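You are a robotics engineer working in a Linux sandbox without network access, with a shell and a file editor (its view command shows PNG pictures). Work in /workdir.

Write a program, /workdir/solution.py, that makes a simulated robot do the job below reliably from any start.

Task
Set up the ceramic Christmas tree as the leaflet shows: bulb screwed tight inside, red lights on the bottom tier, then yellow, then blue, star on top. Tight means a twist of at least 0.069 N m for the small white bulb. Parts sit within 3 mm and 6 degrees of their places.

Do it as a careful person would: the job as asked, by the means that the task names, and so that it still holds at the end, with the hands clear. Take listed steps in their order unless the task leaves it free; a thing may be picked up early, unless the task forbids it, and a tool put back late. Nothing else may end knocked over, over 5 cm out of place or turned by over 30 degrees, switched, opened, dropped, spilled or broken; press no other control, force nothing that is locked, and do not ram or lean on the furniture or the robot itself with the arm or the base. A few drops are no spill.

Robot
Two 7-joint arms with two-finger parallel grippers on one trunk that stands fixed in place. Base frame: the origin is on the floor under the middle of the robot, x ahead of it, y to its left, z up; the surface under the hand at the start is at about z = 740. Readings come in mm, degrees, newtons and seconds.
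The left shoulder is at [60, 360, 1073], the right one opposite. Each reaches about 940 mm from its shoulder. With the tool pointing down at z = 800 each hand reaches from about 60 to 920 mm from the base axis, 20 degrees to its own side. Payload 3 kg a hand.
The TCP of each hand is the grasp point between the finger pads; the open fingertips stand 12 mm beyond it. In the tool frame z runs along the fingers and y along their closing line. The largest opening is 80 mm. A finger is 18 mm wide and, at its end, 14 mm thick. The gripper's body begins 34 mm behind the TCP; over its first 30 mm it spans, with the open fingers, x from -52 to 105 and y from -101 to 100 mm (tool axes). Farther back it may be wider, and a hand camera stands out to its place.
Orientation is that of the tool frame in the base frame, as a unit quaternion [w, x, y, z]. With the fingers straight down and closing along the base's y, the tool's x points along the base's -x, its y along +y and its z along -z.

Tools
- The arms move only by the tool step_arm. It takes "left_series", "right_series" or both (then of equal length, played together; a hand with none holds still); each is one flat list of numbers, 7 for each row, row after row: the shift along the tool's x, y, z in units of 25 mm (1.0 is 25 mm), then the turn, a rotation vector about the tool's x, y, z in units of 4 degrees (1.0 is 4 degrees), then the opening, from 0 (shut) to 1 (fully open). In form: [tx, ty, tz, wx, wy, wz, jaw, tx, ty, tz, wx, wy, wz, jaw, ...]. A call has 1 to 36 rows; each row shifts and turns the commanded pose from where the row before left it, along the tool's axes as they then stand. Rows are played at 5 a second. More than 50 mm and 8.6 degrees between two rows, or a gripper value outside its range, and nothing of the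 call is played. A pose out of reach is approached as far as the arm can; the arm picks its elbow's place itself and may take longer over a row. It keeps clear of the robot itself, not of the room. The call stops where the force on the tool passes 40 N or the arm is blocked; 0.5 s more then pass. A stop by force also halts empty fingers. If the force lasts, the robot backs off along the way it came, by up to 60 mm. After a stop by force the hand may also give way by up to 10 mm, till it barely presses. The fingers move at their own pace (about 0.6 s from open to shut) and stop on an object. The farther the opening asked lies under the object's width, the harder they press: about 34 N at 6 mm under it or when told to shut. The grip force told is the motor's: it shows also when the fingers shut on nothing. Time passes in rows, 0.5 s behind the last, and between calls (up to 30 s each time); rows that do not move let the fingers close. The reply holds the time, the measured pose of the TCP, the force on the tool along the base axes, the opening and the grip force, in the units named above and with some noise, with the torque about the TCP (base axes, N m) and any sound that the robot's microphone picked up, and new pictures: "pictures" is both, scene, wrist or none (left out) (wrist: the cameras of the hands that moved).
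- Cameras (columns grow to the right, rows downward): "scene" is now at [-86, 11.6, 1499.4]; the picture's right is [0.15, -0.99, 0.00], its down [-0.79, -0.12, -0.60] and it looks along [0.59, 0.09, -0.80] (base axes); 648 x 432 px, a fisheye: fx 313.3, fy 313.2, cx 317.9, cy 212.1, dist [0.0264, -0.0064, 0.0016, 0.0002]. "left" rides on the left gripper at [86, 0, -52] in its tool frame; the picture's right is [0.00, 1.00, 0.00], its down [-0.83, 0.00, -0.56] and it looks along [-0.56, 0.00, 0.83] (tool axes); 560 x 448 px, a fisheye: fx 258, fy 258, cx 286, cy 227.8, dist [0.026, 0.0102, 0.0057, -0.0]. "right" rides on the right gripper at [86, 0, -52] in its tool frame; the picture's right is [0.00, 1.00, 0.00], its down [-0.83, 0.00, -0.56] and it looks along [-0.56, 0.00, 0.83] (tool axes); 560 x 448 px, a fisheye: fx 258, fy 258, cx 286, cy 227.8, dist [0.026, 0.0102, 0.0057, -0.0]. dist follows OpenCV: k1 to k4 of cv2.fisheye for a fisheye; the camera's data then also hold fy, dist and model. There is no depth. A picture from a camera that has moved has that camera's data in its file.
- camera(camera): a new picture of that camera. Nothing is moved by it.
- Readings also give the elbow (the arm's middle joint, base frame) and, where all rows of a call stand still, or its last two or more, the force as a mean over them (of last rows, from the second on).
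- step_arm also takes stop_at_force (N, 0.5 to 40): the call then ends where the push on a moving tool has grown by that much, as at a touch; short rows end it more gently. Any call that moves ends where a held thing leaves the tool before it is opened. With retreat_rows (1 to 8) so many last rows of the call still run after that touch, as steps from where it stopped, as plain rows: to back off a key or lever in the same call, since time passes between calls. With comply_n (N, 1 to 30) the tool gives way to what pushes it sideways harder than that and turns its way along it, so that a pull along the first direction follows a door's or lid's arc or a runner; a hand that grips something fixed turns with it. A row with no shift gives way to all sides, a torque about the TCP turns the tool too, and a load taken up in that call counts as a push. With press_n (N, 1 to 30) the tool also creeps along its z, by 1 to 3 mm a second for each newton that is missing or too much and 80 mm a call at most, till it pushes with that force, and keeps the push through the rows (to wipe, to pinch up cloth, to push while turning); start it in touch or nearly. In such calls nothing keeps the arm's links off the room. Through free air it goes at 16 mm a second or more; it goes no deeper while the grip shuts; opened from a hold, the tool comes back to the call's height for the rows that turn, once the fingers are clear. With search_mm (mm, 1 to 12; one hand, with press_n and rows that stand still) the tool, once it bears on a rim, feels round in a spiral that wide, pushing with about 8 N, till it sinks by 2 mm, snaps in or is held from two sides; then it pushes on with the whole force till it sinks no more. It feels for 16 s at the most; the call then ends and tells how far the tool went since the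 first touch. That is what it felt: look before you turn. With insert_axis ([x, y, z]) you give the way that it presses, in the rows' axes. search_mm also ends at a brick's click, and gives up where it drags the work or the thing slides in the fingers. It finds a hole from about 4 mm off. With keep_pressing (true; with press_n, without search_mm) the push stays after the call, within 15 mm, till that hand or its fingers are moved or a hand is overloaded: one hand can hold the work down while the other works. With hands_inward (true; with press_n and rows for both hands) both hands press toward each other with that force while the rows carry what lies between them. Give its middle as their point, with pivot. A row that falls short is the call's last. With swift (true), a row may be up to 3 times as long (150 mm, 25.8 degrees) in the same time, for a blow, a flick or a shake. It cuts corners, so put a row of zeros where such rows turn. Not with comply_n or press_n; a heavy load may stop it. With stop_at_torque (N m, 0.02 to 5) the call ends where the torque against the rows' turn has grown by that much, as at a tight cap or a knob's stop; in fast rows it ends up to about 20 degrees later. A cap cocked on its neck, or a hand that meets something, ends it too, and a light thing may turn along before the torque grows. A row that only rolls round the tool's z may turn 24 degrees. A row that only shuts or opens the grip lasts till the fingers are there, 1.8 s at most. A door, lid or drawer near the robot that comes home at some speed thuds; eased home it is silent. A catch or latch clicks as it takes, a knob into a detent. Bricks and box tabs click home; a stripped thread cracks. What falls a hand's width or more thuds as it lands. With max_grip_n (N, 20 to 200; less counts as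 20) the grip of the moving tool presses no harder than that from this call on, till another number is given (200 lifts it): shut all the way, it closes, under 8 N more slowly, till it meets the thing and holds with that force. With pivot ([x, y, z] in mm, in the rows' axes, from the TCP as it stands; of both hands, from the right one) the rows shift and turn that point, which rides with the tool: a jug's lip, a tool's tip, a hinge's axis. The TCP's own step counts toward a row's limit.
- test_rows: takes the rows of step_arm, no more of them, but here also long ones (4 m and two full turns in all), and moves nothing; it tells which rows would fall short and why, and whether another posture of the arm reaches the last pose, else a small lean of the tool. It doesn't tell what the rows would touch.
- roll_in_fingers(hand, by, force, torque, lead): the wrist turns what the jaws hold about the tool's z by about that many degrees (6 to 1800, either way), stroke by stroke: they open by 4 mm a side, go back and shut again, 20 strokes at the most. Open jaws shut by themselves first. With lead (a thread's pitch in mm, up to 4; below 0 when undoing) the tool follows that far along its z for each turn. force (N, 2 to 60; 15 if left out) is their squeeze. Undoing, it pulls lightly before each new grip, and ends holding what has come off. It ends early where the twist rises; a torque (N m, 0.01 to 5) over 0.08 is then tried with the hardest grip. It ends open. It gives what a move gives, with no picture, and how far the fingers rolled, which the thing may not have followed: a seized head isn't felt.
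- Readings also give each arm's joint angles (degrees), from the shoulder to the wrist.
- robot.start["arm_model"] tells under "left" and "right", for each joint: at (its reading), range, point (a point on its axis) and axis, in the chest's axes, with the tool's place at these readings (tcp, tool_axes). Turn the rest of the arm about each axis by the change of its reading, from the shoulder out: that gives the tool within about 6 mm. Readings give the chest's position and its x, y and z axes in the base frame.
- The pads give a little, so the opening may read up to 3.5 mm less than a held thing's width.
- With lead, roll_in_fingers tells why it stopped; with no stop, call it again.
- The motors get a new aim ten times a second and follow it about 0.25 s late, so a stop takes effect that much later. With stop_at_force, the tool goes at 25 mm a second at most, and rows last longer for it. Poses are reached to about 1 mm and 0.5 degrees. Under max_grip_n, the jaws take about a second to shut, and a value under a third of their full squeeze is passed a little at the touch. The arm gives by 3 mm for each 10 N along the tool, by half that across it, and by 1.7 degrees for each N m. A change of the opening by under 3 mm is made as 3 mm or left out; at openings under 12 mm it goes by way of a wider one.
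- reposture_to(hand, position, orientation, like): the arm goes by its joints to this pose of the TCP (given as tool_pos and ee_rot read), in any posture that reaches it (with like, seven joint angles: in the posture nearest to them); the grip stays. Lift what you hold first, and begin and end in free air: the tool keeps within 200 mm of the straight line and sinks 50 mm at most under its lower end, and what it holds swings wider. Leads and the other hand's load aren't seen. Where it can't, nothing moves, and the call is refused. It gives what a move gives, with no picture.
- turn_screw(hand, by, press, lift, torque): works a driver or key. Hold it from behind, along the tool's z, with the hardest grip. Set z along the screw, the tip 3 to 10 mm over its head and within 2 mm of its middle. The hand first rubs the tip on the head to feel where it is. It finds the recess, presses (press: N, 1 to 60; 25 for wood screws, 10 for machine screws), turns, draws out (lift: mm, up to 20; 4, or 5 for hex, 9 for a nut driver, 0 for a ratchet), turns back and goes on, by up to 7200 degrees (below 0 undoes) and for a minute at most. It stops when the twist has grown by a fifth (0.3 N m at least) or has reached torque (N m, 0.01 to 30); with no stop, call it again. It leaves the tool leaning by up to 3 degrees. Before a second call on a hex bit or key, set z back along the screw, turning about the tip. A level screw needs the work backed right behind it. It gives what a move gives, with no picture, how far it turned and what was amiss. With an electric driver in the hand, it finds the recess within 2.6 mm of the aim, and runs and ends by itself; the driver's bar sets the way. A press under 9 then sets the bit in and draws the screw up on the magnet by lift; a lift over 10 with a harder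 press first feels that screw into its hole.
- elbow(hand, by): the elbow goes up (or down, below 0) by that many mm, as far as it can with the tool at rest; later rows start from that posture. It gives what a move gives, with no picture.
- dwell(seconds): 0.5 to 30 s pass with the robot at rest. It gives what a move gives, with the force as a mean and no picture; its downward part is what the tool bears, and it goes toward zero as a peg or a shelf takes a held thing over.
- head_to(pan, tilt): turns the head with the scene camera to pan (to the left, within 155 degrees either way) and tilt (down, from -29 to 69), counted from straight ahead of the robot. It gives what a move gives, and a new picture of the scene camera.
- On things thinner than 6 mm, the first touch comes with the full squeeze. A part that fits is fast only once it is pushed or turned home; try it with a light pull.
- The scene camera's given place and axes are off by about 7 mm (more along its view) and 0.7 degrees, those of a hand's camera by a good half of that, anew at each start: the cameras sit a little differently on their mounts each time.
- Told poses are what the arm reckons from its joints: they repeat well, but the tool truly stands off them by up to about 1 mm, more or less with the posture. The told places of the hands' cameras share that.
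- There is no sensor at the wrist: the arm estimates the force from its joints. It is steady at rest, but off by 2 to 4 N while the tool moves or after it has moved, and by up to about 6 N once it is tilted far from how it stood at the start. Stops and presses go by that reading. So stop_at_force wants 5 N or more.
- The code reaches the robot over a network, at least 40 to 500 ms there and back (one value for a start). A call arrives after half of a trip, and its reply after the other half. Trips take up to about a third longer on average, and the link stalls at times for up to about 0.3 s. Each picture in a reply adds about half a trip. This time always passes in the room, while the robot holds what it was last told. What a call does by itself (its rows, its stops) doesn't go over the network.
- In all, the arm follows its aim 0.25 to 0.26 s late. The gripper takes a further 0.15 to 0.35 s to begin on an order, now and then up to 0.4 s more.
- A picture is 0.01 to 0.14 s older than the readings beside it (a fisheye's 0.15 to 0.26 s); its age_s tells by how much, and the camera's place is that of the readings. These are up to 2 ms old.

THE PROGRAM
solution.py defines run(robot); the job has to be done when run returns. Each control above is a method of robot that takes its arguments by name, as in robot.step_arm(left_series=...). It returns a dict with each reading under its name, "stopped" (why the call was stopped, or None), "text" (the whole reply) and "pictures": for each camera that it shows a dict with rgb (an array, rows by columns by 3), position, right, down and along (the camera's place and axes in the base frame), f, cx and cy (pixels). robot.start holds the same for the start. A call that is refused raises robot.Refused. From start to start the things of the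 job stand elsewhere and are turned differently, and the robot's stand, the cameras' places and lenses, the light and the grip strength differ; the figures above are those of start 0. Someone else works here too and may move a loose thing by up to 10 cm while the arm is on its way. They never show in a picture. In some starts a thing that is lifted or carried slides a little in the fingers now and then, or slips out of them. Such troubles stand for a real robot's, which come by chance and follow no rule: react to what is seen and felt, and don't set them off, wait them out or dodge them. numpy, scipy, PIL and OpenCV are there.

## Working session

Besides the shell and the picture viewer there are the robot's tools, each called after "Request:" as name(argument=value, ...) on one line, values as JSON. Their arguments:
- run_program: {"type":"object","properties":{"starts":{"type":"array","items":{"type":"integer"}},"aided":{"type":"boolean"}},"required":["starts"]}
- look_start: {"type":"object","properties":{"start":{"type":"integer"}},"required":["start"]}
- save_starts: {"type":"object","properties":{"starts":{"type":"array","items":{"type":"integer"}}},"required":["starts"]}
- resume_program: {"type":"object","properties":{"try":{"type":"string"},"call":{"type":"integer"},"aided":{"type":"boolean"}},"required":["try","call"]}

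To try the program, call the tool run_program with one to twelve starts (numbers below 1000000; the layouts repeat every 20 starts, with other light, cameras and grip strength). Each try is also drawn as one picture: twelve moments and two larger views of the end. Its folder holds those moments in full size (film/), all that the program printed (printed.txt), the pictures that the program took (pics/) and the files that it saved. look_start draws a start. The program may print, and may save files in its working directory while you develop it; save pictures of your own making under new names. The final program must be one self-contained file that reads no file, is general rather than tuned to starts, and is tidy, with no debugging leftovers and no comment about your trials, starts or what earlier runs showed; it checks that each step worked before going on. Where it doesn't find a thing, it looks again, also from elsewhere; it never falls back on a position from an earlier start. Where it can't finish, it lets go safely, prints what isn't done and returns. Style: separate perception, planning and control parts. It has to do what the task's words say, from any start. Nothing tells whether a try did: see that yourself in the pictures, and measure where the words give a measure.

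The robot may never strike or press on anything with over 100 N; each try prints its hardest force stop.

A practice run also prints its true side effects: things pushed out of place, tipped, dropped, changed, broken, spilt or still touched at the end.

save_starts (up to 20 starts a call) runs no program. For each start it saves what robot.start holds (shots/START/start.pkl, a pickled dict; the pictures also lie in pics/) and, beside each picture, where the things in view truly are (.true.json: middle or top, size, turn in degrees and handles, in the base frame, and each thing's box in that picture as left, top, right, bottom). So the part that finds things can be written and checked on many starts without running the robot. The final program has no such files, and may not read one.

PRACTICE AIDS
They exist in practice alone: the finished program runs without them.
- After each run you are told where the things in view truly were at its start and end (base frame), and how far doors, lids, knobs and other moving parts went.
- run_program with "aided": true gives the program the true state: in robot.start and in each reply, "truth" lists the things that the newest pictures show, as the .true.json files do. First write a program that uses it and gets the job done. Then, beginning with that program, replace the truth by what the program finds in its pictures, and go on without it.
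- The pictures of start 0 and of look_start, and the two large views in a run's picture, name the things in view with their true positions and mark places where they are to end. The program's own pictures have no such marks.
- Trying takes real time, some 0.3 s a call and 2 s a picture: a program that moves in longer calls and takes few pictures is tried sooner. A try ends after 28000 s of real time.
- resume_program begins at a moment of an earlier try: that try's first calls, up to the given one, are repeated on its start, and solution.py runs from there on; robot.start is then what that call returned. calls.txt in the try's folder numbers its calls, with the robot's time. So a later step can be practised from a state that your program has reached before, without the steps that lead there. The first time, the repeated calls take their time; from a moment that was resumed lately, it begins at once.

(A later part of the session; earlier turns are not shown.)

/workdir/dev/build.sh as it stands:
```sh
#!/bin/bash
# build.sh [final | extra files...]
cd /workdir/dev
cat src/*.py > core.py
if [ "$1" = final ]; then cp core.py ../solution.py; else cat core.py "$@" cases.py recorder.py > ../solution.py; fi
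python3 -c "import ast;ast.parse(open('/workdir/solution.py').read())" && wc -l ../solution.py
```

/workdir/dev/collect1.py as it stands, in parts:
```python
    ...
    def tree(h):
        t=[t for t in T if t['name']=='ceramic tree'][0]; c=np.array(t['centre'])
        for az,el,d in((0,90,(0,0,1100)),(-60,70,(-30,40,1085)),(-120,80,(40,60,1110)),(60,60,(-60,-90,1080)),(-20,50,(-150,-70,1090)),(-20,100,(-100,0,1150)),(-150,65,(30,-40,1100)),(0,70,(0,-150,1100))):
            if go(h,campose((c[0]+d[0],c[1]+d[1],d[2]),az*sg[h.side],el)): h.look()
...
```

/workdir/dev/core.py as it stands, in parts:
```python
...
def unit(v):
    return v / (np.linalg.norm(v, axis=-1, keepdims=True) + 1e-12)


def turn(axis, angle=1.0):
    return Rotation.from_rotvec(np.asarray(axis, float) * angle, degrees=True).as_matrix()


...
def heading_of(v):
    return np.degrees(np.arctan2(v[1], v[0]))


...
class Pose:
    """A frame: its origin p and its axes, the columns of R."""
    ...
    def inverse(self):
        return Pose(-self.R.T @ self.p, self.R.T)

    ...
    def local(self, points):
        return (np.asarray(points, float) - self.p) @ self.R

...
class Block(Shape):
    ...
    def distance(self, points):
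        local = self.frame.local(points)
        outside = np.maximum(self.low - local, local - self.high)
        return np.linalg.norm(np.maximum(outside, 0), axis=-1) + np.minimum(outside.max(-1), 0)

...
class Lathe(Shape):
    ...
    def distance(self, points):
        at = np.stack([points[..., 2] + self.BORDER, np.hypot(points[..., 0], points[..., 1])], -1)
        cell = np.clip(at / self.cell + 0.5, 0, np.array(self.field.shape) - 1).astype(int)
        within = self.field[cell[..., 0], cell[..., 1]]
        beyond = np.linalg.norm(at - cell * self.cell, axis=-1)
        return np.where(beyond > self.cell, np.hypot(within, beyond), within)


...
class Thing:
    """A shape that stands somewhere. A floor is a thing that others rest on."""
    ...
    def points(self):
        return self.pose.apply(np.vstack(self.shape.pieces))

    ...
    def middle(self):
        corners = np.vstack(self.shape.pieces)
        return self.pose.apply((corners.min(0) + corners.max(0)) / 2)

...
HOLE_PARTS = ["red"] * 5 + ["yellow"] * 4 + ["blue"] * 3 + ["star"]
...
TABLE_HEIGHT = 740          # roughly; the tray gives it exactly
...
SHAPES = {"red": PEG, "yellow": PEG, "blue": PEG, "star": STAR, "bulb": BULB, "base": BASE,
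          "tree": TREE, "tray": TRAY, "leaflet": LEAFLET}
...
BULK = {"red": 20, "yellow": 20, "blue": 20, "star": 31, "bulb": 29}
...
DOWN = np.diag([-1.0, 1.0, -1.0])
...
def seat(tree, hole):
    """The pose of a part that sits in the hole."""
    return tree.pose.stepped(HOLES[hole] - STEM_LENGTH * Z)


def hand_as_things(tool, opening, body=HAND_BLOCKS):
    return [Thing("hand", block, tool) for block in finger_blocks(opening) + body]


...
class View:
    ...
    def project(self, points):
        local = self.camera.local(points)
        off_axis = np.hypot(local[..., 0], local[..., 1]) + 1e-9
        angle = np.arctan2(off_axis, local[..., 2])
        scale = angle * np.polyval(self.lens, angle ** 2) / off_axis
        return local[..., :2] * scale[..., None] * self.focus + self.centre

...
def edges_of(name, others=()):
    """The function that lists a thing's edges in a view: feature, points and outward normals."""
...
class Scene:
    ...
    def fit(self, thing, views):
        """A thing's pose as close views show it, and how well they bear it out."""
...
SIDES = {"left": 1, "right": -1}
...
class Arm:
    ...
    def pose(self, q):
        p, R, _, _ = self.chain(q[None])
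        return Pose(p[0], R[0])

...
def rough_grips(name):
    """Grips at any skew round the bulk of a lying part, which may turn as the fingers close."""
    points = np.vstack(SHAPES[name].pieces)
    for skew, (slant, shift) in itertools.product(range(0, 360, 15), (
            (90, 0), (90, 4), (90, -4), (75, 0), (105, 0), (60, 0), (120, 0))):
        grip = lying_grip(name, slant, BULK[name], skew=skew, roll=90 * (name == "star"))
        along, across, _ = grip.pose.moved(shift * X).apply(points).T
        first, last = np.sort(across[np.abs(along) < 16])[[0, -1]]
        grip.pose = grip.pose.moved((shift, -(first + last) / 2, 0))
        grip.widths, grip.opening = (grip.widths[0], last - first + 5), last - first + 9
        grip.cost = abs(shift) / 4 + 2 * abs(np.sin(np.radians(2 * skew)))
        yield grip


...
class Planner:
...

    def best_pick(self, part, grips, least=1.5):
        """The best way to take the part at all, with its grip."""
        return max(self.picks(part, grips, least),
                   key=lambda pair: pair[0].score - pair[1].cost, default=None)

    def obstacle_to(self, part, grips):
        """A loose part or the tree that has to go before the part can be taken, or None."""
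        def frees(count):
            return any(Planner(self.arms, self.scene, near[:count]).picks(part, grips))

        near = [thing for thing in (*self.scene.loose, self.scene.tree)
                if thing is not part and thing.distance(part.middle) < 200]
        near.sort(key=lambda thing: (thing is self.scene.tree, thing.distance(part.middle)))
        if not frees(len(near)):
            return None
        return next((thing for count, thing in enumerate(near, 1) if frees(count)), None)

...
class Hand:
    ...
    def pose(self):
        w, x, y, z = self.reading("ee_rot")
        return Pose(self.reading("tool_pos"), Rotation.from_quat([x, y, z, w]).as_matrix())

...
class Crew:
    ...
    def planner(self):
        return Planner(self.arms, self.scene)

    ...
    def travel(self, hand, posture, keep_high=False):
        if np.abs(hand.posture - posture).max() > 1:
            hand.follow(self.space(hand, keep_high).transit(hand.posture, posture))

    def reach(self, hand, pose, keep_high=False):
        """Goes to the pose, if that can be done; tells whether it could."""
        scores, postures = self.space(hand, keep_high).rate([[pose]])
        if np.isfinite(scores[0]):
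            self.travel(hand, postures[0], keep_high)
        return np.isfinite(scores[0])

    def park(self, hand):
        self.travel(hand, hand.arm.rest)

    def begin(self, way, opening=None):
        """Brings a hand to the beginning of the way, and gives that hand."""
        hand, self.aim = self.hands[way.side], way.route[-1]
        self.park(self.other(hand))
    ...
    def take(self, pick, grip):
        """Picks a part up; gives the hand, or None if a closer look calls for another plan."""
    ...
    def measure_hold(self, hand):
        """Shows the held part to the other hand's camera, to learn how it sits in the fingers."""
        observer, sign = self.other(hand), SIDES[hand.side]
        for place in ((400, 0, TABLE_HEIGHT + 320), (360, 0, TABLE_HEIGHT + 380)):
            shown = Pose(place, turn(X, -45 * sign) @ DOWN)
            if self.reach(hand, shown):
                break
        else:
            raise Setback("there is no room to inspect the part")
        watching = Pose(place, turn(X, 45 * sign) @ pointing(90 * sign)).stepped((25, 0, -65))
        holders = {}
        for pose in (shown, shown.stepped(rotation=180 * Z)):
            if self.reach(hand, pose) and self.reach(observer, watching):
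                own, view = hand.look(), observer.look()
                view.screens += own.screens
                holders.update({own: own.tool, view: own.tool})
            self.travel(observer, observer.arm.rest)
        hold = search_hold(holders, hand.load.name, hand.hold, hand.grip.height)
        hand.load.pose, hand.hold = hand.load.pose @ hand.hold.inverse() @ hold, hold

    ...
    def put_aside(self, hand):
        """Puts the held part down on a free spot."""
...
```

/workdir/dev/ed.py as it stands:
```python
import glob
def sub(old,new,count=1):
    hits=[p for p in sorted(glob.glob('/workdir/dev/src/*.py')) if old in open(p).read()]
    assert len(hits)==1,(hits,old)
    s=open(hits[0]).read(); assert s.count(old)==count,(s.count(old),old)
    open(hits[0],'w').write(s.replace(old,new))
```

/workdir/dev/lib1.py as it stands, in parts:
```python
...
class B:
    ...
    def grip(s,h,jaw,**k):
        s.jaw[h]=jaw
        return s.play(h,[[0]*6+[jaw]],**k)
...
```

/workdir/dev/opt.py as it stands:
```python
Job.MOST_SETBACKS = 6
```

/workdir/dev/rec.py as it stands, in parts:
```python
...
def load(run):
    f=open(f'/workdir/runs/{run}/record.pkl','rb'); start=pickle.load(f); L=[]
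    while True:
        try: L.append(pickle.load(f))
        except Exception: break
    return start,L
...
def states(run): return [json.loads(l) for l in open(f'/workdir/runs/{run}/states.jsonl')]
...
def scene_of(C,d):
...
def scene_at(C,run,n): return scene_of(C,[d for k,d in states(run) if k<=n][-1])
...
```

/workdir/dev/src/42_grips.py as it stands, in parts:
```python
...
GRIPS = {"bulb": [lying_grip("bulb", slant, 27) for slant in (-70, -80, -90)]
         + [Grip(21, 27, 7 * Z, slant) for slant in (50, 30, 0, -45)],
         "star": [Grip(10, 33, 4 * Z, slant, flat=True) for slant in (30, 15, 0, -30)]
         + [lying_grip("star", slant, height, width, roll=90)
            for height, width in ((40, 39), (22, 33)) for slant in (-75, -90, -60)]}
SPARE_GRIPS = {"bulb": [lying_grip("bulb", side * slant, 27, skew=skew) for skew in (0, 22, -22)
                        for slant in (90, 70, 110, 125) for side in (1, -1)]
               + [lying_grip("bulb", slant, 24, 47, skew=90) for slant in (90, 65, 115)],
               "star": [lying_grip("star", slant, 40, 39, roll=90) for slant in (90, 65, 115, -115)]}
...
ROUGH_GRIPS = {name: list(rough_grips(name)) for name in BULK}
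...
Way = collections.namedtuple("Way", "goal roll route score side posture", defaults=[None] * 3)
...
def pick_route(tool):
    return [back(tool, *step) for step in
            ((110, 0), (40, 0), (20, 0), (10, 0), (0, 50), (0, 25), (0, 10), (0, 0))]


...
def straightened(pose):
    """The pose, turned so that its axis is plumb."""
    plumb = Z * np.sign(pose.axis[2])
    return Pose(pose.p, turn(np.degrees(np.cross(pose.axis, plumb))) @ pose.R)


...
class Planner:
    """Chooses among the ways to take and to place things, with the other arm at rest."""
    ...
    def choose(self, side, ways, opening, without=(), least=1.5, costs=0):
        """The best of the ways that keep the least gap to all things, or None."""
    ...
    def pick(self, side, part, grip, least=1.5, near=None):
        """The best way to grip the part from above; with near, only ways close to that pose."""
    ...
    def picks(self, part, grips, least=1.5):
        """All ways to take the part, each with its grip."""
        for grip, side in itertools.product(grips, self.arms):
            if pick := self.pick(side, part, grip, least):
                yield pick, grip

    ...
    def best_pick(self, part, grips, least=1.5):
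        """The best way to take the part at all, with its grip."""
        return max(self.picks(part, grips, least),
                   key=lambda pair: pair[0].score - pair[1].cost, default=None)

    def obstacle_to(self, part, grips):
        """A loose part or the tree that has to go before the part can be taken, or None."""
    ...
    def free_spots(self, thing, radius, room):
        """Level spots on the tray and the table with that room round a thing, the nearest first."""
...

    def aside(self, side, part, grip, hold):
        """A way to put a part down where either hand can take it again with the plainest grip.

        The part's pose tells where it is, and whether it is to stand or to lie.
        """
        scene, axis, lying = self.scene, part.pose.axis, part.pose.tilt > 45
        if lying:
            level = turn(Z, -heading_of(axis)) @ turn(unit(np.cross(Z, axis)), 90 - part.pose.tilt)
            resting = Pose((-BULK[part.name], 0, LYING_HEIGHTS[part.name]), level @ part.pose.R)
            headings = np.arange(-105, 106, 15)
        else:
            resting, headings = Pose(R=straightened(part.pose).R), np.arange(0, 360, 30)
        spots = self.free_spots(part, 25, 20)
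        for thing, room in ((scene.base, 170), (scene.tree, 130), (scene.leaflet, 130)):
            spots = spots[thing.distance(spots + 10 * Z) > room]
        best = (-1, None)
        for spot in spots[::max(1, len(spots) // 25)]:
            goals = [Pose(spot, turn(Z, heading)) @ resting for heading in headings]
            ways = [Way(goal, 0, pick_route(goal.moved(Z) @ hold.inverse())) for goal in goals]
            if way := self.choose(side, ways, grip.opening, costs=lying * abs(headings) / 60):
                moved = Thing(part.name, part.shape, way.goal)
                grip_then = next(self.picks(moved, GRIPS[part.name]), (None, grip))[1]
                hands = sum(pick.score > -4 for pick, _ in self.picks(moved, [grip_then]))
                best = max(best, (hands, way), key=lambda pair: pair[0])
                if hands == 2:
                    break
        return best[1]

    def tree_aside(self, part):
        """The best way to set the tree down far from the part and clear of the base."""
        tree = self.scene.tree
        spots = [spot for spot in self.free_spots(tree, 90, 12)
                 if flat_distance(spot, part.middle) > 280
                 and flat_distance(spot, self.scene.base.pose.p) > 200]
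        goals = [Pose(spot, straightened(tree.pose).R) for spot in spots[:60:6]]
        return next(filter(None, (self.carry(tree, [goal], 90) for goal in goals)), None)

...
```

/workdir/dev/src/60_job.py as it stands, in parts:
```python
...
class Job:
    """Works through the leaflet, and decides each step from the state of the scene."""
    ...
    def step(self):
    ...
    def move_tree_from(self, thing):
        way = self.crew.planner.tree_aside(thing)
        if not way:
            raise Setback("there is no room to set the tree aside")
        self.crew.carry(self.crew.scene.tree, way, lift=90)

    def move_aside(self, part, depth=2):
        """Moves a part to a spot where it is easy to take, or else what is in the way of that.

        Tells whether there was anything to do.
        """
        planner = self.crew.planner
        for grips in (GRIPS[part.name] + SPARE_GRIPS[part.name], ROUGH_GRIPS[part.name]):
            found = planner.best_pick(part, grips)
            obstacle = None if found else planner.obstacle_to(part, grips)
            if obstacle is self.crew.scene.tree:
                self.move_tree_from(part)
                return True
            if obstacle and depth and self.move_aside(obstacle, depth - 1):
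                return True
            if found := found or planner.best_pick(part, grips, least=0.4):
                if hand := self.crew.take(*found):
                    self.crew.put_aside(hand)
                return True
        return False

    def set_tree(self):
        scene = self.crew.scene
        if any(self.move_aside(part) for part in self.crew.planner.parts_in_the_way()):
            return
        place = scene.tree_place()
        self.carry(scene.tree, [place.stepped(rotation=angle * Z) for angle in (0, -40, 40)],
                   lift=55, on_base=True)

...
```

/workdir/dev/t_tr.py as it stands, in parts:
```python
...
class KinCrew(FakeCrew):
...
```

Request:
run_program(starts=[21,22,23,25,28,29,32,36])

```text
start 21: the program ran to its end; ended at 1831 s after 757 calls; force stops 0; side effects: none; picture: runs/036_start21/film.png
truly, at the start (base frame, mm): tree base middle [591.0, 110.0, 770.0], turned 80.0 degrees; ceramic tree middle [519.0, 379.0, 842.0], turned -101.0 degrees; red peg light middle [730.0, 104.0, 757.0], turned 73.0 degrees; red peg light middle [613.0, -93.0, 766.0], turned 94.0 degrees; red peg light middle [656.0, -239.0, 766.0], turned -95.0 degrees; red peg light middle [462.0, 4.0, 755.0], turned -100.0 degrees; red peg light middle [430.0, -135.0, 757.0], turned -23.0 degrees; yellow peg light middle [690.0, 65.0, 766.0], turned -23.0 degrees; yellow peg light middle [613.0, -121.0, 766.0], turned -39.0 degrees; yellow peg light middle [668.0, -89.0, 766.0], turned -38.0 degrees; yellow peg light middle [505.0, -248.0, 757.0], turned -120.0 degrees; blue peg light middle [692.0, -10.0, 766.0], turned -8.0 degrees; blue peg light middle [709.0, 186.0, 766.0], turned 170.0 degrees; blue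 peg light middle [455.0, 166.0, 757.0], turned 128.0 degrees; orange star middle [640.0, -180.0, 780.0], turned -90.0 degrees; small white bulb middle [591.0, 516.0, 759.0], turned 87.0 degrees
truly, at the end (base frame, mm): tree base middle [590.0, 110.0, 770.0], turned 79.0 degrees; ceramic tree middle [588.0, 111.0, 876.0], turned -141.0 degrees; red peg light middle [634.0, 180.0, 805.0], turned 102.0 degrees; red peg light middle [670.0, 89.0, 805.0], turned -151.0 degrees; red peg light middle [536.0, 174.0, 805.0], turned 115.0 degrees; red peg light middle [512.0, 79.0, 805.0], turned -156.0 degrees; red peg light middle [495.0, -101.0, 755.0], turned 173.0 degrees; yellow peg light middle [370.0, -31.0, 757.0], turned -83.0 degrees; yellow peg light middle [613.0, -121.0, 766.0], turned -39.0 degrees; yellow peg light middle [668.0, -89.0, 766.0], turned -38.0 degrees; yellow peg light middle [505.0, -248.0, 757.0], turned -120.0 degrees; blue peg light middle [692.0, -10.0, 766.0], turned -8.0 degrees; blue peg light middle [323.0, 29.0, 746.0], turned 90.0 degrees; blue peg light middle [455.0, 166.0, 757.0], turned 128.0 degrees; orange star middle [515.0, -130.0, 780.0], turned -113.0 degrees
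Looking again: no hand can take a red part.
Looking again: no hand can take a red part.
Looking again: no hand can take a red part.
Looking again: no hand can take a red part.
Looking again: no hand can take a red part.
Looking again: no hand can take a red part.
Looking again: no hand can take a red part.
Looking again: no hand can take a red part.
Looking again: no hand can take a red part.
Looking again: no hand can take a red part.
Looking again: no hand can take a red part.
Not done: red, yellow, blue, star
real 2078 s, cpu 647 s

start 22: the program ran to its end; ended at 2088 s after 1112 calls; force stops 0; side effects: none; picture: runs/036_start22/film.png
truly, at the start (base frame, mm): tree base middle [659.0, 211.0, 770.0], turned -91.0 degrees; ceramic tree middle [596.0, 430.0, 842.0], turned 71.0 degrees; red peg light middle [659.0, 294.0, 766.0], turned 169.0 degrees; red peg light middle [741.0, 65.0, 766.0], turned -88.0 degrees; red peg light middle [562.0, 98.0, 766.0], turned -178.0 degrees; red peg light middle [796.0, -181.0, 755.0], turned -90.0 degrees; red peg light middle [567.0, -202.0, 766.0], turned 177.0 degrees; yellow peg light middle [739.0, 107.0, 766.0], turned -48.0 degrees; yellow peg light middle [744.0, 274.0, 766.0], turned -57.0 degrees; yellow peg light middle [671.0, 92.0, 766.0], turned -67.0 degrees; yellow peg light middle [759.0, -61.0, 766.0], turned -60.0 degrees; blue peg light middle [622.0, 107.0, 766.0], turned -102.0 degrees; blue peg light middle [817.0, 260.0, 757.0], turned 67.0 degrees; blue peg light middle [765.0, 185.0, 766.0], turned 126.0 degrees; orange star middle [723.0, -150.0, 780.0], turned -91.0 degrees; small white bulb middle [742.0, 559.0, 759.0], turned 45.0 degrees
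truly, at the end (base frame, mm): tree base middle [658.0, 211.0, 770.0], turned -91.0 degrees; ceramic tree middle [657.0, 209.0, 876.0], turned 12.0 degrees; red peg light middle [740.0, 202.0, 805.0], turned 121.0 degrees; red peg light middle [595.0, 267.0, 805.0], turned 44.0 degrees; red peg light middle [674.0, 130.0, 805.0], turned -94.0 degrees; red peg light middle [585.0, 170.0, 805.0], turned 163.0 degrees; yellow peg light middle [707.0, 178.0, 847.0], turned 5.0 degrees; yellow peg light middle [690.0, 261.0, 847.0], turned -47.0 degrees; yellow peg light middle [624.0, 161.0, 847.0], turned -84.0 degrees; yellow peg light middle [607.0, 244.0, 847.0], turned -92.0 degrees; blue peg light middle [619.0, 224.0, 887.0], turned -165.0 degrees; blue peg light middle [665.0, 172.0, 887.0], turned -127.0 degrees; orange star middle [657.0, 211.0, 987.0], turned -169.0 degrees
Looking again: the red part slipped out of the fingers.
Looking again: the tree is not where it was.
Looking again: the tree is not where it was.
real 2005 s, cpu 241 s

start 23: the program ran to its end; ended at 2299 s after 1071 calls; force stops 0; side effects: none; picture: runs/036_start23/film.png
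truly, at the start (base frame, mm): tree base middle [641.0, 107.0, 770.0], turned -114.0 degrees; ceramic tree middle [501.0, 330.0, 842.0], turned 97.0 degrees; red peg light middle [725.0, -184.0, 746.0], turned -104.0 degrees; red peg light middle [688.0, -38.0, 766.0], turned 83.0 degrees; red peg light middle [681.0, -253.0, 766.0], turned 82.0 degrees; red peg light middle [538.0, -19.0, 766.0], turned -106.0 degrees; red peg light middle [470.0, -228.0, 766.0], turned -74.0 degrees; yellow peg light middle [477.0, 141.0, 766.0], turned 55.0 degrees; yellow peg light middle [592.0, -142.0, 766.0], turned -40.0 degrees; yellow peg light middle [473.0, -14.0, 766.0], turned -53.0 degrees; yellow peg light middle [673.0, -298.0, 766.0], turned 6.0 degrees; blue peg light middle [543.0, -279.0, 766.0], turned 173.0 degrees; blue peg light middle [626.0, -9.0, 766.0], turned -110.0 degrees; blue peg light middle [576.0, -287.0, 766.0], turned -108.0 degrees; orange star middle [625.0, -272.0, 780.0], turned -91.0 degrees; small white bulb middle [648.0, 273.0, 759.0], turned -33.0 degrees
truly, at the end (base frame, mm): tree base middle [642.0, 107.0, 770.0], turned -114.0 degrees; ceramic tree middle [643.0, 107.0, 876.0], turned 102.0 degrees; red peg light middle [683.0, 35.0, 805.0], turned 127.0 degrees; red peg light middle [585.0, 45.0, 805.0], turned 4.0 degrees; red peg light middle [566.0, 141.0, 805.0], turned -123.0 degrees; red peg light middle [650.0, 189.0, 805.0], turned -167.0 degrees; yellow peg light middle [591.0, 139.0, 847.0], turned 111.0 degrees; yellow peg light middle [608.0, 56.0, 847.0], turned -164.0 degrees; yellow peg light middle [691.0, 75.0, 847.0], turned -85.0 degrees; yellow peg light middle [674.0, 157.0, 847.0], turned 88.0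 degrees; blue peg light middle [681.0, 115.0, 887.0], turned 5.0 degrees; blue peg light middle [614.0, 137.0, 887.0], turned 83.0 degrees; blue peg light middle [629.0, 69.0, 887.0], turned 63.0 degrees; orange star middle [641.0, 107.0, 987.0], turned -78.0 degrees
Looking again: the yellow part slipped out of the fingers.
Looking again: the fingers met something at the red part.
Looking again: the fingers met something at the red part.
real 2246 s, cpu 338 s

start 25: the program ran to its end; ended at 1855 s after 954 calls; force stops 0; side effects: none; picture: runs/036_start25/film.png
truly, at the start (base frame, mm): tree base middle [546.0, 119.0, 770.0], turned -131.0 degrees; ceramic tree middle [693.0, 351.0, 842.0], turned -169.0 degrees; red peg light middle [662.0, -163.0, 766.0], turned 147.0 degrees; red peg light middle [652.0, -131.0, 766.0], turned -5.0 degrees; red peg light middle [752.0, 59.0, 766.0], turned 59.0 degrees; red peg light middle [717.0, -33.0, 766.0], turned 100.0 degrees; red peg light middle [492.0, -252.0, 757.0], turned 135.0 degrees; yellow peg light middle [736.0, 222.0, 766.0], turned 179.0 degrees; yellow peg light middle [650.0, -70.0, 766.0], turned 165.0 degrees; yellow peg light middle [710.0, -373.0, 746.0], turned -55.0 degrees; yellow peg light middle [663.0, -288.0, 766.0], turned -171.0 degrees; blue peg light middle [662.0, 181.0, 766.0], turned 113.0 degrees; blue peg light middle [774.0, -79.0, 757.0], turned -156.0 degrees; blue peg light middle [725.0, -257.0, 766.0], turned -84.0 degrees; orange star middle [690.0, -230.0, 780.0], turned -90.0 degrees; small white bulb middle [634.0, 491.0, 759.0], turned 8.0 degrees
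truly, at the end (base frame, mm): tree base middle [546.0, 119.0, 770.0], turned -131.0 degrees; ceramic tree middle [546.0, 119.0, 876.0], turned -167.0 degrees; red peg light middle [464.0, 125.0, 805.0], turned 172.0 degrees; red peg light middle [609.0, 63.0, 805.0], turned 118.0 degrees; red peg light middle [514.0, 41.0, 805.0], turned 178.0 degrees; red peg light middle [527.0, 198.0, 805.0], turned -59.0 degrees; yellow peg light middle [578.0, 169.0, 847.0], turned 132.0 degrees; yellow peg light middle [514.0, 67.0, 847.0], turned 43.0 degrees; yellow peg light middle [597.0, 86.0, 847.0], turned 28.0 degrees; yellow peg light middle [495.0, 150.0, 847.0], turned 37.0 degrees; blue peg light middle [537.0, 157.0, 887.0], turned 171.0 degrees; blue peg light middle [517.0, 91.0, 887.0], turned 67.0 degrees; blue peg light middle [585.0, 106.0, 887.0], turned -41.0 degrees; orange star middle [546.0, 118.0, 987.0], turned 13.0 degrees
Looking again: the fingers didn't get hold of the blue part.
real 1842 s, cpu 232 s

start 28: the program ran to its end; ended at 919 s after 444 calls; force stops 0; side effects: xt star is still touched; picture: runs/036_start28/film.png
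truly, at the start (base frame, mm): tree base middle [627.0, 66.0, 770.0], turned -97.0 degrees; ceramic tree middle [587.0, 239.0, 842.0], turned 89.0 degrees; red peg light middle [700.0, -371.0, 766.0], turned -101.0 degrees; red peg light middle [611.0, -39.0, 766.0], turned -159.0 degrees; red peg light middle [582.0, -82.0, 766.0], turned -130.0 degrees; red peg light middle [473.0, -127.0, 766.0], turned 11.0 degrees; red peg light middle [463.0, -354.0, 766.0], turned 27.0 degrees; yellow peg light middle [432.0, 92.0, 746.0], turned 89.0 degrees; yellow peg light middle [592.0, -349.0, 766.0], turned -132.0 degrees; yellow peg light middle [565.0, -44.0, 766.0], turned -4.0 degrees; yellow peg light middle [556.0, -324.0, 766.0], turned -36.0 degrees; blue peg light middle [535.0, -119.0, 766.0], turned -119.0 degrees; blue peg light middle [476.0, -25.0, 766.0], turned 100.0 degrees; blue peg light middle [607.0, -283.0, 766.0], turned 9.0 degrees; orange star middle [637.0, -320.0, 780.0], turned -90.0 degrees; small white bulb middle [601.0, 397.0, 759.0], turned -162.0 degrees
truly, at the end (base frame, mm): tree base middle [625.0, 67.0, 770.0], turned -97.0 degrees; ceramic tree middle [586.0, 239.0, 842.0], turned 89.0 degrees; red peg light middle [666.0, -332.0, 755.0], turned -28.0 degrees; red peg light middle [611.0, -39.0, 766.0], turned -159.0 degrees; red peg light middle [582.0, -82.0, 766.0], turned -130.0 degrees; red peg light middle [493.0, -161.0, 755.0], turned -173.0 degrees; red peg light middle [463.0, -354.0, 766.0], turned 27.0 degrees; yellow peg light middle [432.0, 92.0, 746.0], turned 89.0 degrees; yellow peg light middle [592.0, -349.0, 766.0], turned -132.0 degrees; yellow peg light middle [565.0, -44.0, 766.0], turned -4.0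 degrees; yellow peg light middle [556.0, -324.0, 766.0], turned -36.0 degrees; blue peg light middle [535.0, -119.0, 766.0], turned -119.0 degrees; blue peg light middle [476.0, -25.0, 766.0], turned 100.0 degrees; blue peg light middle [487.0, -284.0, 755.0], turned -30.0 degrees; orange star middle [326.0, -519.0, 1142.0], turned 29.0 degrees; small white bulb middle [625.0, 67.0, 798.0], turned -114.0 degrees
Looking again: there is no room to put the star part down.
Looking again: there is no room to put the star part down.
Looking again: there is no room to put the star part down.
Looking again: there is no room to put the star part down.
Looking again: there is no room to put the star part down.
Looking again: there is no room to put the star part down.
Looking again: there is no room to put the star part down.
Looking again: there is no room to put the star part down.
Looking again: there is no room to put the star part down.
Looking again: there is no room to put the star part down.
Looking again: there is no room to put the star part down.
Could not clear away: there is no room to put the star part down.
Not done: tree, red, yellow, blue, star
real 1134 s, cpu 239 s

start 29: the program ran to its end; ended at 1964 s after 1012 calls; force stops 0; side effects: none; picture: runs/036_start29/film.png
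truly, at the start (base frame, mm): tree base middle [724.0, 129.0, 770.0], turned 0.0 degrees; ceramic tree middle [666.0, 365.0, 842.0], turned -22.0 degrees; red peg light middle [599.0, -67.0, 766.0], turned -21.0 degrees; red peg light middle [586.0, 192.0, 766.0], turned -160.0 degrees; red peg light middle [453.0, 199.0, 746.0], turned 92.0 degrees; red peg light middle [607.0, -212.0, 766.0], turned 119.0 degrees; red peg light middle [497.0, -273.0, 757.0], turned 13.0 degrees; yellow peg light middle [735.0, 9.0, 766.0], turned 162.0 degrees; yellow peg light middle [734.0, -71.0, 766.0], turned 28.0 degrees; yellow peg light middle [530.0, -11.0, 766.0], turned -60.0 degrees; yellow peg light middle [513.0, -49.0, 766.0], turned 41.0 degrees; blue peg light middle [719.0, -242.0, 766.0], turned 54.0 degrees; blue peg light middle [527.0, 74.0, 766.0], turned 123.0 degrees; blue peg light middle [583.0, 233.0, 766.0], turned -10.0 degrees; orange star middle [683.0, -194.0, 780.0], turned -91.0 degrees; small white bulb middle [474.0, 391.0, 750.0], turned -63.0 degrees
truly, at the end (base frame, mm): tree base middle [723.0, 128.0, 770.0], turned 0.0 degrees; ceramic tree middle [725.0, 129.0, 876.0], turned 146.0 degrees; red peg light middle [727.0, 44.0, 805.0], turned 65.0 degrees; red peg light middle [804.0, 104.0, 805.0], turned -54.0 degrees; red peg light middle [673.0, 193.0, 805.0], turned -63.0 degrees; red peg light middle [646.0, 99.0, 805.0], turned 27.0 degrees; yellow peg light middle [713.0, 186.0, 847.0], turned -97.0 degrees; yellow peg light middle [735.0, 68.0, 847.0], turned 117.0 degrees; yellow peg light middle [665.0, 116.0, 847.0], turned 173.0 degrees; blue peg light middle [741.0, 91.0, 887.0], turned 66.0 degrees; blue peg light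 middle [746.0, 160.0, 887.0], turned 119.0 degrees; blue peg light middle [684.0, 130.0, 887.0], turned 91.0 degrees; orange star middle [724.0, 127.0, 987.0], turned -35.0 degrees
Looking again: there is no room to put the red part down.
Looking again: there is no room to put the red part down.
Looking again: the red part slipped out of the fingers.
Looking again: the red part slipped out of the fingers.
Looking again: there is no room to put the star part down.
Looking again: the star part slipped out of the fingers.
real 2042 s, cpu 346 s

start 32: the program ran to its end; ended at 1873 s after 938 calls; force stops 0; side effects: none; picture: runs/036_start32/film.png
truly, at the start (base frame, mm): tree base middle [707.0, 257.0, 770.0], turned 26.0 degrees; ceramic tree middle [698.0, 480.0, 842.0], turned 102.0 degrees; red peg light middle [683.0, 83.0, 766.0], turned 128.0 degrees; red peg light middle [547.0, 230.0, 766.0], turned -85.0 degrees; red peg light middle [592.0, -270.0, 766.0], turned -16.0 degrees; red peg light middle [729.0, -259.0, 766.0], turned 104.0 degrees; red peg light middle [496.0, -259.0, 757.0], turned -7.0 degrees; yellow peg light middle [756.0, 43.0, 755.0], turned 124.0 degrees; yellow peg light middle [602.0, 196.0, 766.0], turned -33.0 degrees; yellow peg light middle [576.0, 142.0, 766.0], turned 48.0 degrees; yellow peg light middle [740.0, 80.0, 766.0], turned -113.0 degrees; blue peg light middle [721.0, -101.0, 766.0], turned 148.0 degrees; blue peg light middle [537.0, 140.0, 766.0], turned 106.0 degrees; blue peg light middle [743.0, 4.0, 766.0], turned 102.0 degrees; orange star middle [690.0, -230.0, 780.0], turned -90.0 degrees; small white bulb middle [546.0, 385.0, 759.0], turned -170.0 degrees
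truly, at the end (base frame, mm): tree base middle [707.0, 256.0, 770.0], turned 26.0 degrees; ceramic tree middle [705.0, 258.0, 876.0], turned -152.0 degrees; red peg light middle [694.0, 175.0, 805.0], turned 48.0 degrees; red peg light middle [624.0, 243.0, 805.0], turned -3.0 degrees; red peg light middle [780.0, 220.0, 805.0], turned 145.0 degrees; red peg light middle [667.0, 331.0, 805.0], turned 13.0 degrees; yellow peg light middle [649.0, 275.0, 847.0], turned -121.0 degrees; yellow peg light middle [688.0, 199.0, 847.0], turned -49.0 degrees; yellow peg light middle [763.0, 239.0, 847.0], turned 31.0 degrees; blue peg light middle [688.0, 292.0, 887.0], turned 116.0 degrees; blue peg light middle [685.0, 223.0, 887.0], turned -17.0 degrees; blue peg light middle [746.0, 255.0, 887.0], turned -6.0 degrees; orange star middle [706.0, 257.0, 987.0], turned -152.0 degrees
real 1831 s, cpu 190 s

start 36: the program ran to its end; ended at 2832 s after 1313 calls; force stops 0; side effects: xt blue1 on the floor; picture: runs/036_start36/film.png
truly, at the start (base frame, mm): tree base middle [717.0, 179.0, 770.0], turned -69.0 degrees; ceramic tree middle [600.0, 390.0, 842.0], turned -110.0 degrees; red peg light middle [606.0, -16.0, 766.0], turned -160.0 degrees; red peg light middle [722.0, 38.0, 766.0], turned -17.0 degrees; red peg light middle [652.0, -136.0, 768.0], turned 53.0 degrees; red peg light middle [511.0, 64.0, 757.0], turned -153.0 degrees; red peg light middle [475.0, -98.0, 757.0], turned -13.0 degrees; yellow peg light middle [610.0, 57.0, 766.0], turned -51.0 degrees; yellow peg light middle [665.0, -192.0, 766.0], turned 67.0 degrees; yellow peg light middle [634.0, -193.0, 766.0], turned -68.0 degrees; yellow peg light middle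 [663.0, -25.0, 766.0], turned -148.0 degrees; blue peg light middle [541.0, 111.0, 766.0], turned -22.0 degrees; blue peg light middle [733.0, -233.0, 766.0], turned 99.0 degrees; blue peg light middle [643.0, -248.0, 757.0], turned 45.0 degrees; orange star middle [701.0, -178.0, 780.0], turned -89.0 degrees; small white bulb middle [677.0, 556.0, 759.0], turned 175.0 degrees
truly, at the end (base frame, mm): tree base middle [717.0, 179.0, 770.0], turned -69.0 degrees; ceramic tree middle [716.0, 178.0, 876.0], turned -64.0 degrees; red peg light middle [800.0, 165.0, 805.0], turned 15.0 degrees; red peg light middle [730.0, 96.0, 805.0], turned 39.0 degrees; red peg light middle [660.0, 238.0, 805.0], turned -3.0 degrees; red peg light middle [643.0, 142.0, 805.0], turned -78.0 degrees; yellow peg light middle [774.0, 159.0, 847.0], turned 20.0 degrees; yellow peg light middle [737.0, 235.0, 847.0], turned -42.0 degrees; yellow peg light middle [661.0, 198.0, 847.0], turned -102.0 degrees; yellow peg light middle [698.0, 122.0, 847.0], turned -76.0 degrees; blue peg light middle [720.0, 218.0, 887.0], turned -175.0 degrees; blue peg light middle [681.0, 161.0, 887.0], turned 85.0 degrees; orange star middle [481.0, -246.0, 745.0], turned -19.0 degrees
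Looking again: there is no room to put the blue part down.
Looking again: the blue part slipped out of the fingers.
Looking again: no blue part is in sight.
Looking again: no blue part is in sight.
Looking again: no blue part is in sight.
Looking again: no blue part is in sight.
Looking again: no blue part is in sight.
Looking again: no blue part is in sight.
Looking again: no blue part is in sight.
Looking again: no blue part is in sight.
Looking again: no blue part is in sight.
Not done: blue, star
real 3136 s, cpu 954 s
```

```bash
cd /workdir/dev; export OMP_NUM_THREADS=1 OPENBLAS_NUM_THREADS=1; for s in 28 29 36; do grep -B7 -m1 "no room" ../runs/036_start$s/log.txt | cut -c1-110 | grep -E "TAKE|refi|grasp"; done;  grep -B7 "no room to put the star" ../runs/036_start29/log.txt | cut -c1-110 | grep -E "TAKE|refi|grasp"; for s in 21 22 23 25 28 29 32 36; do awk -v s=$s '/TAKE/{p=0; g=substr($6,2)+0; if((g>=8 && $4!="bulb" || $4=="star") && $8!="t0") {p=1; printf "\n%s %s %s %s %s %s:", s,$1,$4,$6,$7,$8}} p&&/grasp/{printf " %s",$4} p&&/!!/{printf " [%s]",substr($0,15,28)} p&&/ASIDE/{printf " A"} p&&/STATION/{printf " S"} p&&/accepted/{printf " ok"} /SURVEY/{p=0}' ../runs/036_start$s/log.txt; done | cut -c1-120
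```

```text
 199   433 TAKE star right g137 (664,-169,757) t80 s-0.8
 206   454    refind star d(0.4,0.2,-0.7) t80.4 q0.89
 209   461    refine star d(-1.3,-0.3,1.7) t81.1 q0.76
 210   462    grasp w53.4 off(1.6,-3.4,-0.5) a0.6
 191   471 TAKE red left g98 (540,-107,755) t90 s-4.5
 197   487    refind red d(-0.0,0.1,0.6) t89.8 q0.95
 200   492    refine red d(0.5,-0.2,1.1) t91.0 q0.90
 201   493    grasp w21.4 off(1.5,2.9,-0.8) a1.7
 227   526 TAKE blue right g98 (547,0,755) t90 s-0.3
 234   551    refind blue d(0.1,-0.1,0.5) t90.2 q1.04
 237   555    refine blue d(0.4,-0.1,0.6) t92.1 q0.90
 238   557    grasp w21.1 off(0.3,2.9,-0.3) a2.3
 814  1605    refind tree d(0.7,-1.2,0.0) t0.0 q0.93

21 245 blue g8 (487,43,754) t90: w11.1 A w34.8
21 376 red g55 (499,-206,754) t90: w32.4 A
21 439 red g15 (462,4,753) t90: w11.1 A
22 213 red g217 (574,-47,755) t90: w11.1 A
22 515 red g12 (795,-182,755) t91: w34.6
22 752 yellow g27 (692,-164,755) t91: w10.8 A
22 913 star g4 (638,-160,753) t91: w38.7 S [the tree is not where it was]
22 1045 star g5 (494,-146,745) t90: w38.9 S ok
23 209 star g173 (522,-352,745) t91: w38.4 A
23 229 yellow g182 (645,-288,754) t89:
23 237 yellow g98 (477,-90,754) t90: w16.0 [the yellow part slipped out ]
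23 433 red g62 (725,-185,744) t90: [the fingers met something at]
23 470 red g63 (726,-185,745) t90: [the fingers met something at]
23 505 red g18 (726,-185,745) t90: w10.8 A w34.8
23 742 yellow g194 (654,-303,752) t81:
23 748 yellow g47 (657,-297,755) t90: w32.8 A
23 884 blue g47 (600,-296,755) t90: w32.8 A w35.2
23 1001 star g5 (392,-330,746) t90: w39.2 S ok
25 257 star g8 (527,8,753) t90: w31.9 A
25 277 red g98 (586,-225,755) t90: w21.8 A
25 299 blue g217 (540,-180,754) t90: [the fingers didn't get hold ]
25 484 red g32 (534,-111,754) t90: w11.0 A
25 882 star g5 (445,-125,745) t90: w39.1 S ok
28 199 star g137 (664,-169,757) t80: w53.4 A [there is no room to put the ]
29 191 red g98 (540,-107,755) t90: w21.4 A [there is no room to put the ]
29 770 star g4 (527,-187,755) t93: w38.9 S S A [there is no room to put the ]
29 941 star g8 (435,-50,744) t91: w32.0 S ok
32 232 star g145 (526,-129,753) t90: w55.0 A w34.7
32 366 red g67 (661,-210,755) t91: w12.1 A w34.7
32 477 red g20 (537,-222,754) t89:
32 485 red g84 (538,-223,755) t90: w14.0 A w34.7
32 851 star g4 (434,-81,745) t90: w39.0 S S ok
36 190 star g67 (511,-243,747) t83: w52.4 A
36 208 red g91 (549,-121,755) t90: w11.0 A
36 227 blue g98 (547,0,755) t90: w21.1 A [there is no room to put the ]
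36 321 red g32 (546,-59,753) t90: w10.8 A
36 339 red g132 (683,-137,754) t90: w11.0 A w34.8
```

```bash
cd /workdir/dev; export OMP_NUM_THREADS=1 OPENBLAS_NUM_THREADS=1; python3 - <<'E'
from ed import sub
s=open('src/42_grips.py').read()
a=s.index("    def aside(self"); b=s.index("    def tree_aside")
s=s[:a]+'''    def aside(self, side, part, grip, hold):
        """A way to put a part down: standing or lying as its pose tells, or else just as it is held."""
        axis, all_round = part.pose.axis, np.arange(0, 360, 30)
        if part.pose.tilt > 45:
            level = turn(Z, -heading_of(axis)) @ turn(unit(np.cross(Z, axis)), 90 - part.pose.tilt)
            headings = np.arange(-105, 106, 15)
            natural = (level @ part.pose.R, headings, abs(headings) / 60)
        else:
            natural = (straightened(part.pose).R, all_round, 0)
        return (self.spot_for(side, part, grip, hold, *natural)
                or self.spot_for(side, part, grip, hold, DOWN @ hold.R, all_round, 0))

    def spot_for(self, side, part, grip, hold, R, headings, costs):
        """A way to a spot where, if possible, either hand can take the part with the plainest grip."""
        scene, turned = self.scene, Pose(R=R)
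        low = [Thing(part.name, part.shape, turned),
               *hand_as_things(turned @ hold.inverse(), grip.opening)]
        resting = Pose((*-BULK[part.name] * R[:2, 2], -min(t.points()[:, 2].min() for t in low)), R)
        spots = self.free_spots(part, 25, 20)
        for thing, room in ((scene.base, 170), (scene.tree, 130), (scene.leaflet, 130)):
            spots = spots[thing.distance(spots + 10 * Z) > room]
        best = (-1, None)
        for spot in spots[::max(1, len(spots) // 25)]:
            goals = [Pose(spot, turn(Z, heading)) @ resting for heading in headings]
            ways = [Way(goal, 0, pick_route(goal.moved(Z) @ hold.inverse())) for goal in goals]
            if way := self.choose(side, ways, grip.opening, costs=costs):
                moved = Thing(part.name, part.shape, way.goal)
                grip_then = next(self.picks(moved, GRIPS[part.name]), (None, grip))[1]
                hands = sum(pick.score > -4 for pick, _ in self.picks(moved, [grip_then]))
                best = max(best, (hands, way), key=lambda pair: pair[0])
                if hands == 2:
                    break
        return best[1]

'''+s[b:]
open('src/42_grips.py','w').write(s)
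E
./build.sh devlog.py opt.py; cat > x5.py <<'E'
from t_rand import *
for run,n in (('036_start28',215),('036_start29',240),('036_start29',860),('036_start36',280)):
    k,d=[(k,d) for k,d in states(run) if k>n-40 and any(e['load'] for e in d['hands'].values())][0 if n!=860 else -2]
    S=scene_of(C,d)
    for side,e in d['hands'].items():
        if e['load']:
            name,p,g,hold=e['load']; t=Thing(name,SHAPES[name],Pose(*p)); g=(GRIPS[name]+SPARE_GRIPS[name]+ROUGH_GRIPS[name])[g]
            w=Planner(ARMS,S).aside(side,t,g,Pose(*hold)); print(run,k,name,w and (Thing(name,t.shape,w.goal).middle.round(1),round(w.goal.tilt),w.route[-1].axis.round(2),round(w.score,1)))
S=scene_of(C,states('036_start21')[-1][1]); P=Planner(ARMS,S)
for t in S.loose:
    if t.name in('red','star'):
        print(t.name,t.middle.round(),t.pose.tilt,S.tray.pose.local(t.pose.p).round(1))
        for G in (GRIPS[t.name]+SPARE_GRIPS[t.name],ROUGH_GRIPS[t.name]):
            o=P.obstacle_to(t,G); print('  ',bool(P.best_pick(t,G,0.4)),o and (o.name,o.middle.round()))
print(S.tree.pose.p)
E
python3 x5.py
```

```text
2419 ../solution.py
036_start28 237 star (array([ 410.7, -203.4,  749.6]), 90, array([-0.15,  0.02, -0.99]), np.float64(-3.0))
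036_start29 228 red (array([ 455.8, -117.9,  746.8]), 90, array([ 0.03, -0.  , -1.  ]), np.float64(-1.0))
036_start29 856 star (array([ 455.1, -178.7,  751.9]), 90, array([ 0.49,  0.16, -0.86]), np.float64(-1.8))
036_start36 395 red (array([456.1, -48.7, 746.3]), 90, array([-0.19,  0.  , -0.98]), np.float64(-0.3))
star [ 515. -130.  778.] 0.059102745456995856 [ -75.5 -309.6    1.8]
   True ('red', array([ 495., -101.,  755.]))
   False None
red [ 495. -101.  755.] 90.91242563128944 [ -93.4 -264.3    6.5]
   False None
   False None
[588.92431283 110.06624006 783.35680084]
```

```bash
cd /workdir/dev; export OMP_NUM_THREADS=1 OPENBLAS_NUM_THREADS=1; python3 - <<'E'
from ed import sub
sub("(90, 0), (90, 4), (90, -4), (75, 0), (105, 0), (60, 0), (120, 0))):","(90, 0), (90, 4), (90, -4), (90, 6.5), (90, -6.5), (75, 0), (105, 0), (60, 0), (120, 0))):")
sub("def best_pick(self, part, grips, least=1.5):","def best_pick(self, part, grips, least):")
sub("def obstacle_to(self, part, grips):","def obstacle_to(self, part, grips, least):")
sub("near[:count]).picks(part, grips))","near[:count]).picks(part, grips, least))")
s=open('src/60_job.py').read()
a=s.index("        for grips in (GRIPS[part.name]"); b=s.index("    def set_tree")
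s=s[:a]+'''        for grips, least in itertools.product(
                (GRIPS[part.name] + SPARE_GRIPS[part.name], ROUGH_GRIPS[part.name]), (1.5, 0.4)):
            if found := planner.best_pick(part, grips, least):
                if hand := self.crew.take(*found):
                    self.crew.put_aside(hand)
                return True
            obstacle = planner.obstacle_to(part, grips, least)
            if obstacle is self.crew.scene.tree:
                self.move_tree_from(part)
                return True
            if obstacle and depth and self.move_aside(obstacle, depth - 1):
                return True
        return False

'''+s[b:]
open('src/60_job.py','w').write(s)
sub('''    def park(self, hand):
        self.travel(hand, hand.arm.rest)
''','''    def park(self, hand):
        """Takes the hand to its rest; with a load it waits farther from the table's edge."""
        inward = Pose((480, SIDES[hand.side] * 430, TABLE_HEIGHT + 330), DOWN)
        if not (hand.load and self.reach(hand, inward, keep_high=True)):
            self.travel(hand, hand.arm.rest)
''')
sub("            self.travel(observer, observer.arm.rest)\n","            self.park(observer)\n")
E
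./build.sh devlog.py opt.py; cat > x6.py <<'E'
from t_rand import *
S=scene_of(C,states('036_start21')[-1][1]); 
J=Job.__new__(Job); J.crew=KinCrew(S); J.base_checked=J.bulb_tight=True; t0=time.time()
for _ in range(4): J.step()
print(J.crew.log,time.time()-t0)
E
python3 x6.py; grep -B12 -m1 "tree is not" ../runs/036_start22/log.txt | cut -c1-110;  grep -A5 -m1 "tree is not" ../runs/036_start22/log.txt | cut -c1-110; grep -B6 "tree is not" ../runs/036_start22/log.txt | tail -7| cut -c1-110
```

```text
2422 ../solution.py
 sR3(0 ASIDE130) rL234(6 ASIDE157) TREEl[0,-30|0] rL5(2 23.44051194190979
 908  1705    feel short (0.9,0.1,-1.1) dF(1.1,-1.8,0.6)
 909  1706    follow (0.3,-0.2,-0.0) q0.92
 913  1712    accepted 11 q0.92
 913  1712 TAKE star right g4 (638,-160,753) t91 s-0.3
 921  1725    confirm star d(-0.9,2.9,0.2) t90.9 q0.80
 922  1727    refind star d(1.0,-0.9,1.2) t91.8 q0.86
 924  1732    feel short (0.6,-0.8,-0.4) dF(-2.1,-1.3,-0.2)
 925  1734    refine star d(0.3,-0.4,-0.3) t93.0 q0.79
 926  1736    grasp w38.7 off(0.2,-0.0,0.7) a0.8
 928  1738  INSERT
 928  1738  STATION
 944  1769    hold change (0.5,1.5,-0.8,1.6,-0.5,0.2) q0.79
 948  1783 !! the tree is not where it was q0.47
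 948  1783 !! the tree is not where it was q0.47
 950  1787 SURVEY
 973  1823    tray (678.1,209.7,749.9) tree (656.2,210.1,784.0) base (656.1,209.9,750.0) loose 0 filled 12
 973  1823  INSERT
 973  1823  STATION
 989  1855    hold change (-0.0,-0.2,-0.3,-0.1,-0.1,0.1) q0.76
 948  1783 !! the tree is not where it was q0.47
 950  1787 SURVEY
 973  1823    tray (678.1,209.7,749.9) tree (656.2,210.1,784.0) base (656.1,209.9,750.0) loose 0 filled 12
 973  1823  INSERT
 973  1823  STATION
 989  1855    hold change (-0.0,-0.2,-0.3,-0.1,-0.1,0.1) q0.76
 993  1869 !! the tree is not where it was q0.47
```

```bash
cd /workdir/dev; export OMP_NUM_THREADS=1 OPENBLAS_NUM_THREADS=1; cat > x7.py <<'E'
from t_late2 import *
from core import *
run='036_start22'; st,L=load(run)
def ok_index(L):
    return [i+1 for i,x in enumerate(L) if not isinstance(x[2],str)]
ix=ok_index(L); V=at(C,run,[ix[946],ix[947]],L); S=scene_at(C,run,948); I=[]
for vs in (V,V[-1:],V[:1]): p,q=S.fit(S.tree,vs); print(q,p.p-S.tree.pose.p)
for v in V:
    im=v.rgb.copy()
    for k in S.filled:
        for f,P,n in edges_of(HOLE_PARTS[k],[S.tree])(v,seat(S.tree,k)):
            for u in v.project(P): cv2.circle(im,tuple(np.int32(np.round(u))),0,(255,0,255),-1)
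    I.append(im[::-1,::-1,::-1])
cv2.imwrite('a.png',np.hstack(I))
E
python3 x7.py
```

```text
0.4666666666666666 [-1.19944279  1.82290437  0.02423966]
0.7 [-1.19944279  1.82290437  0.02423966]
0.48091603053435117 [0. 0. 0.]
```

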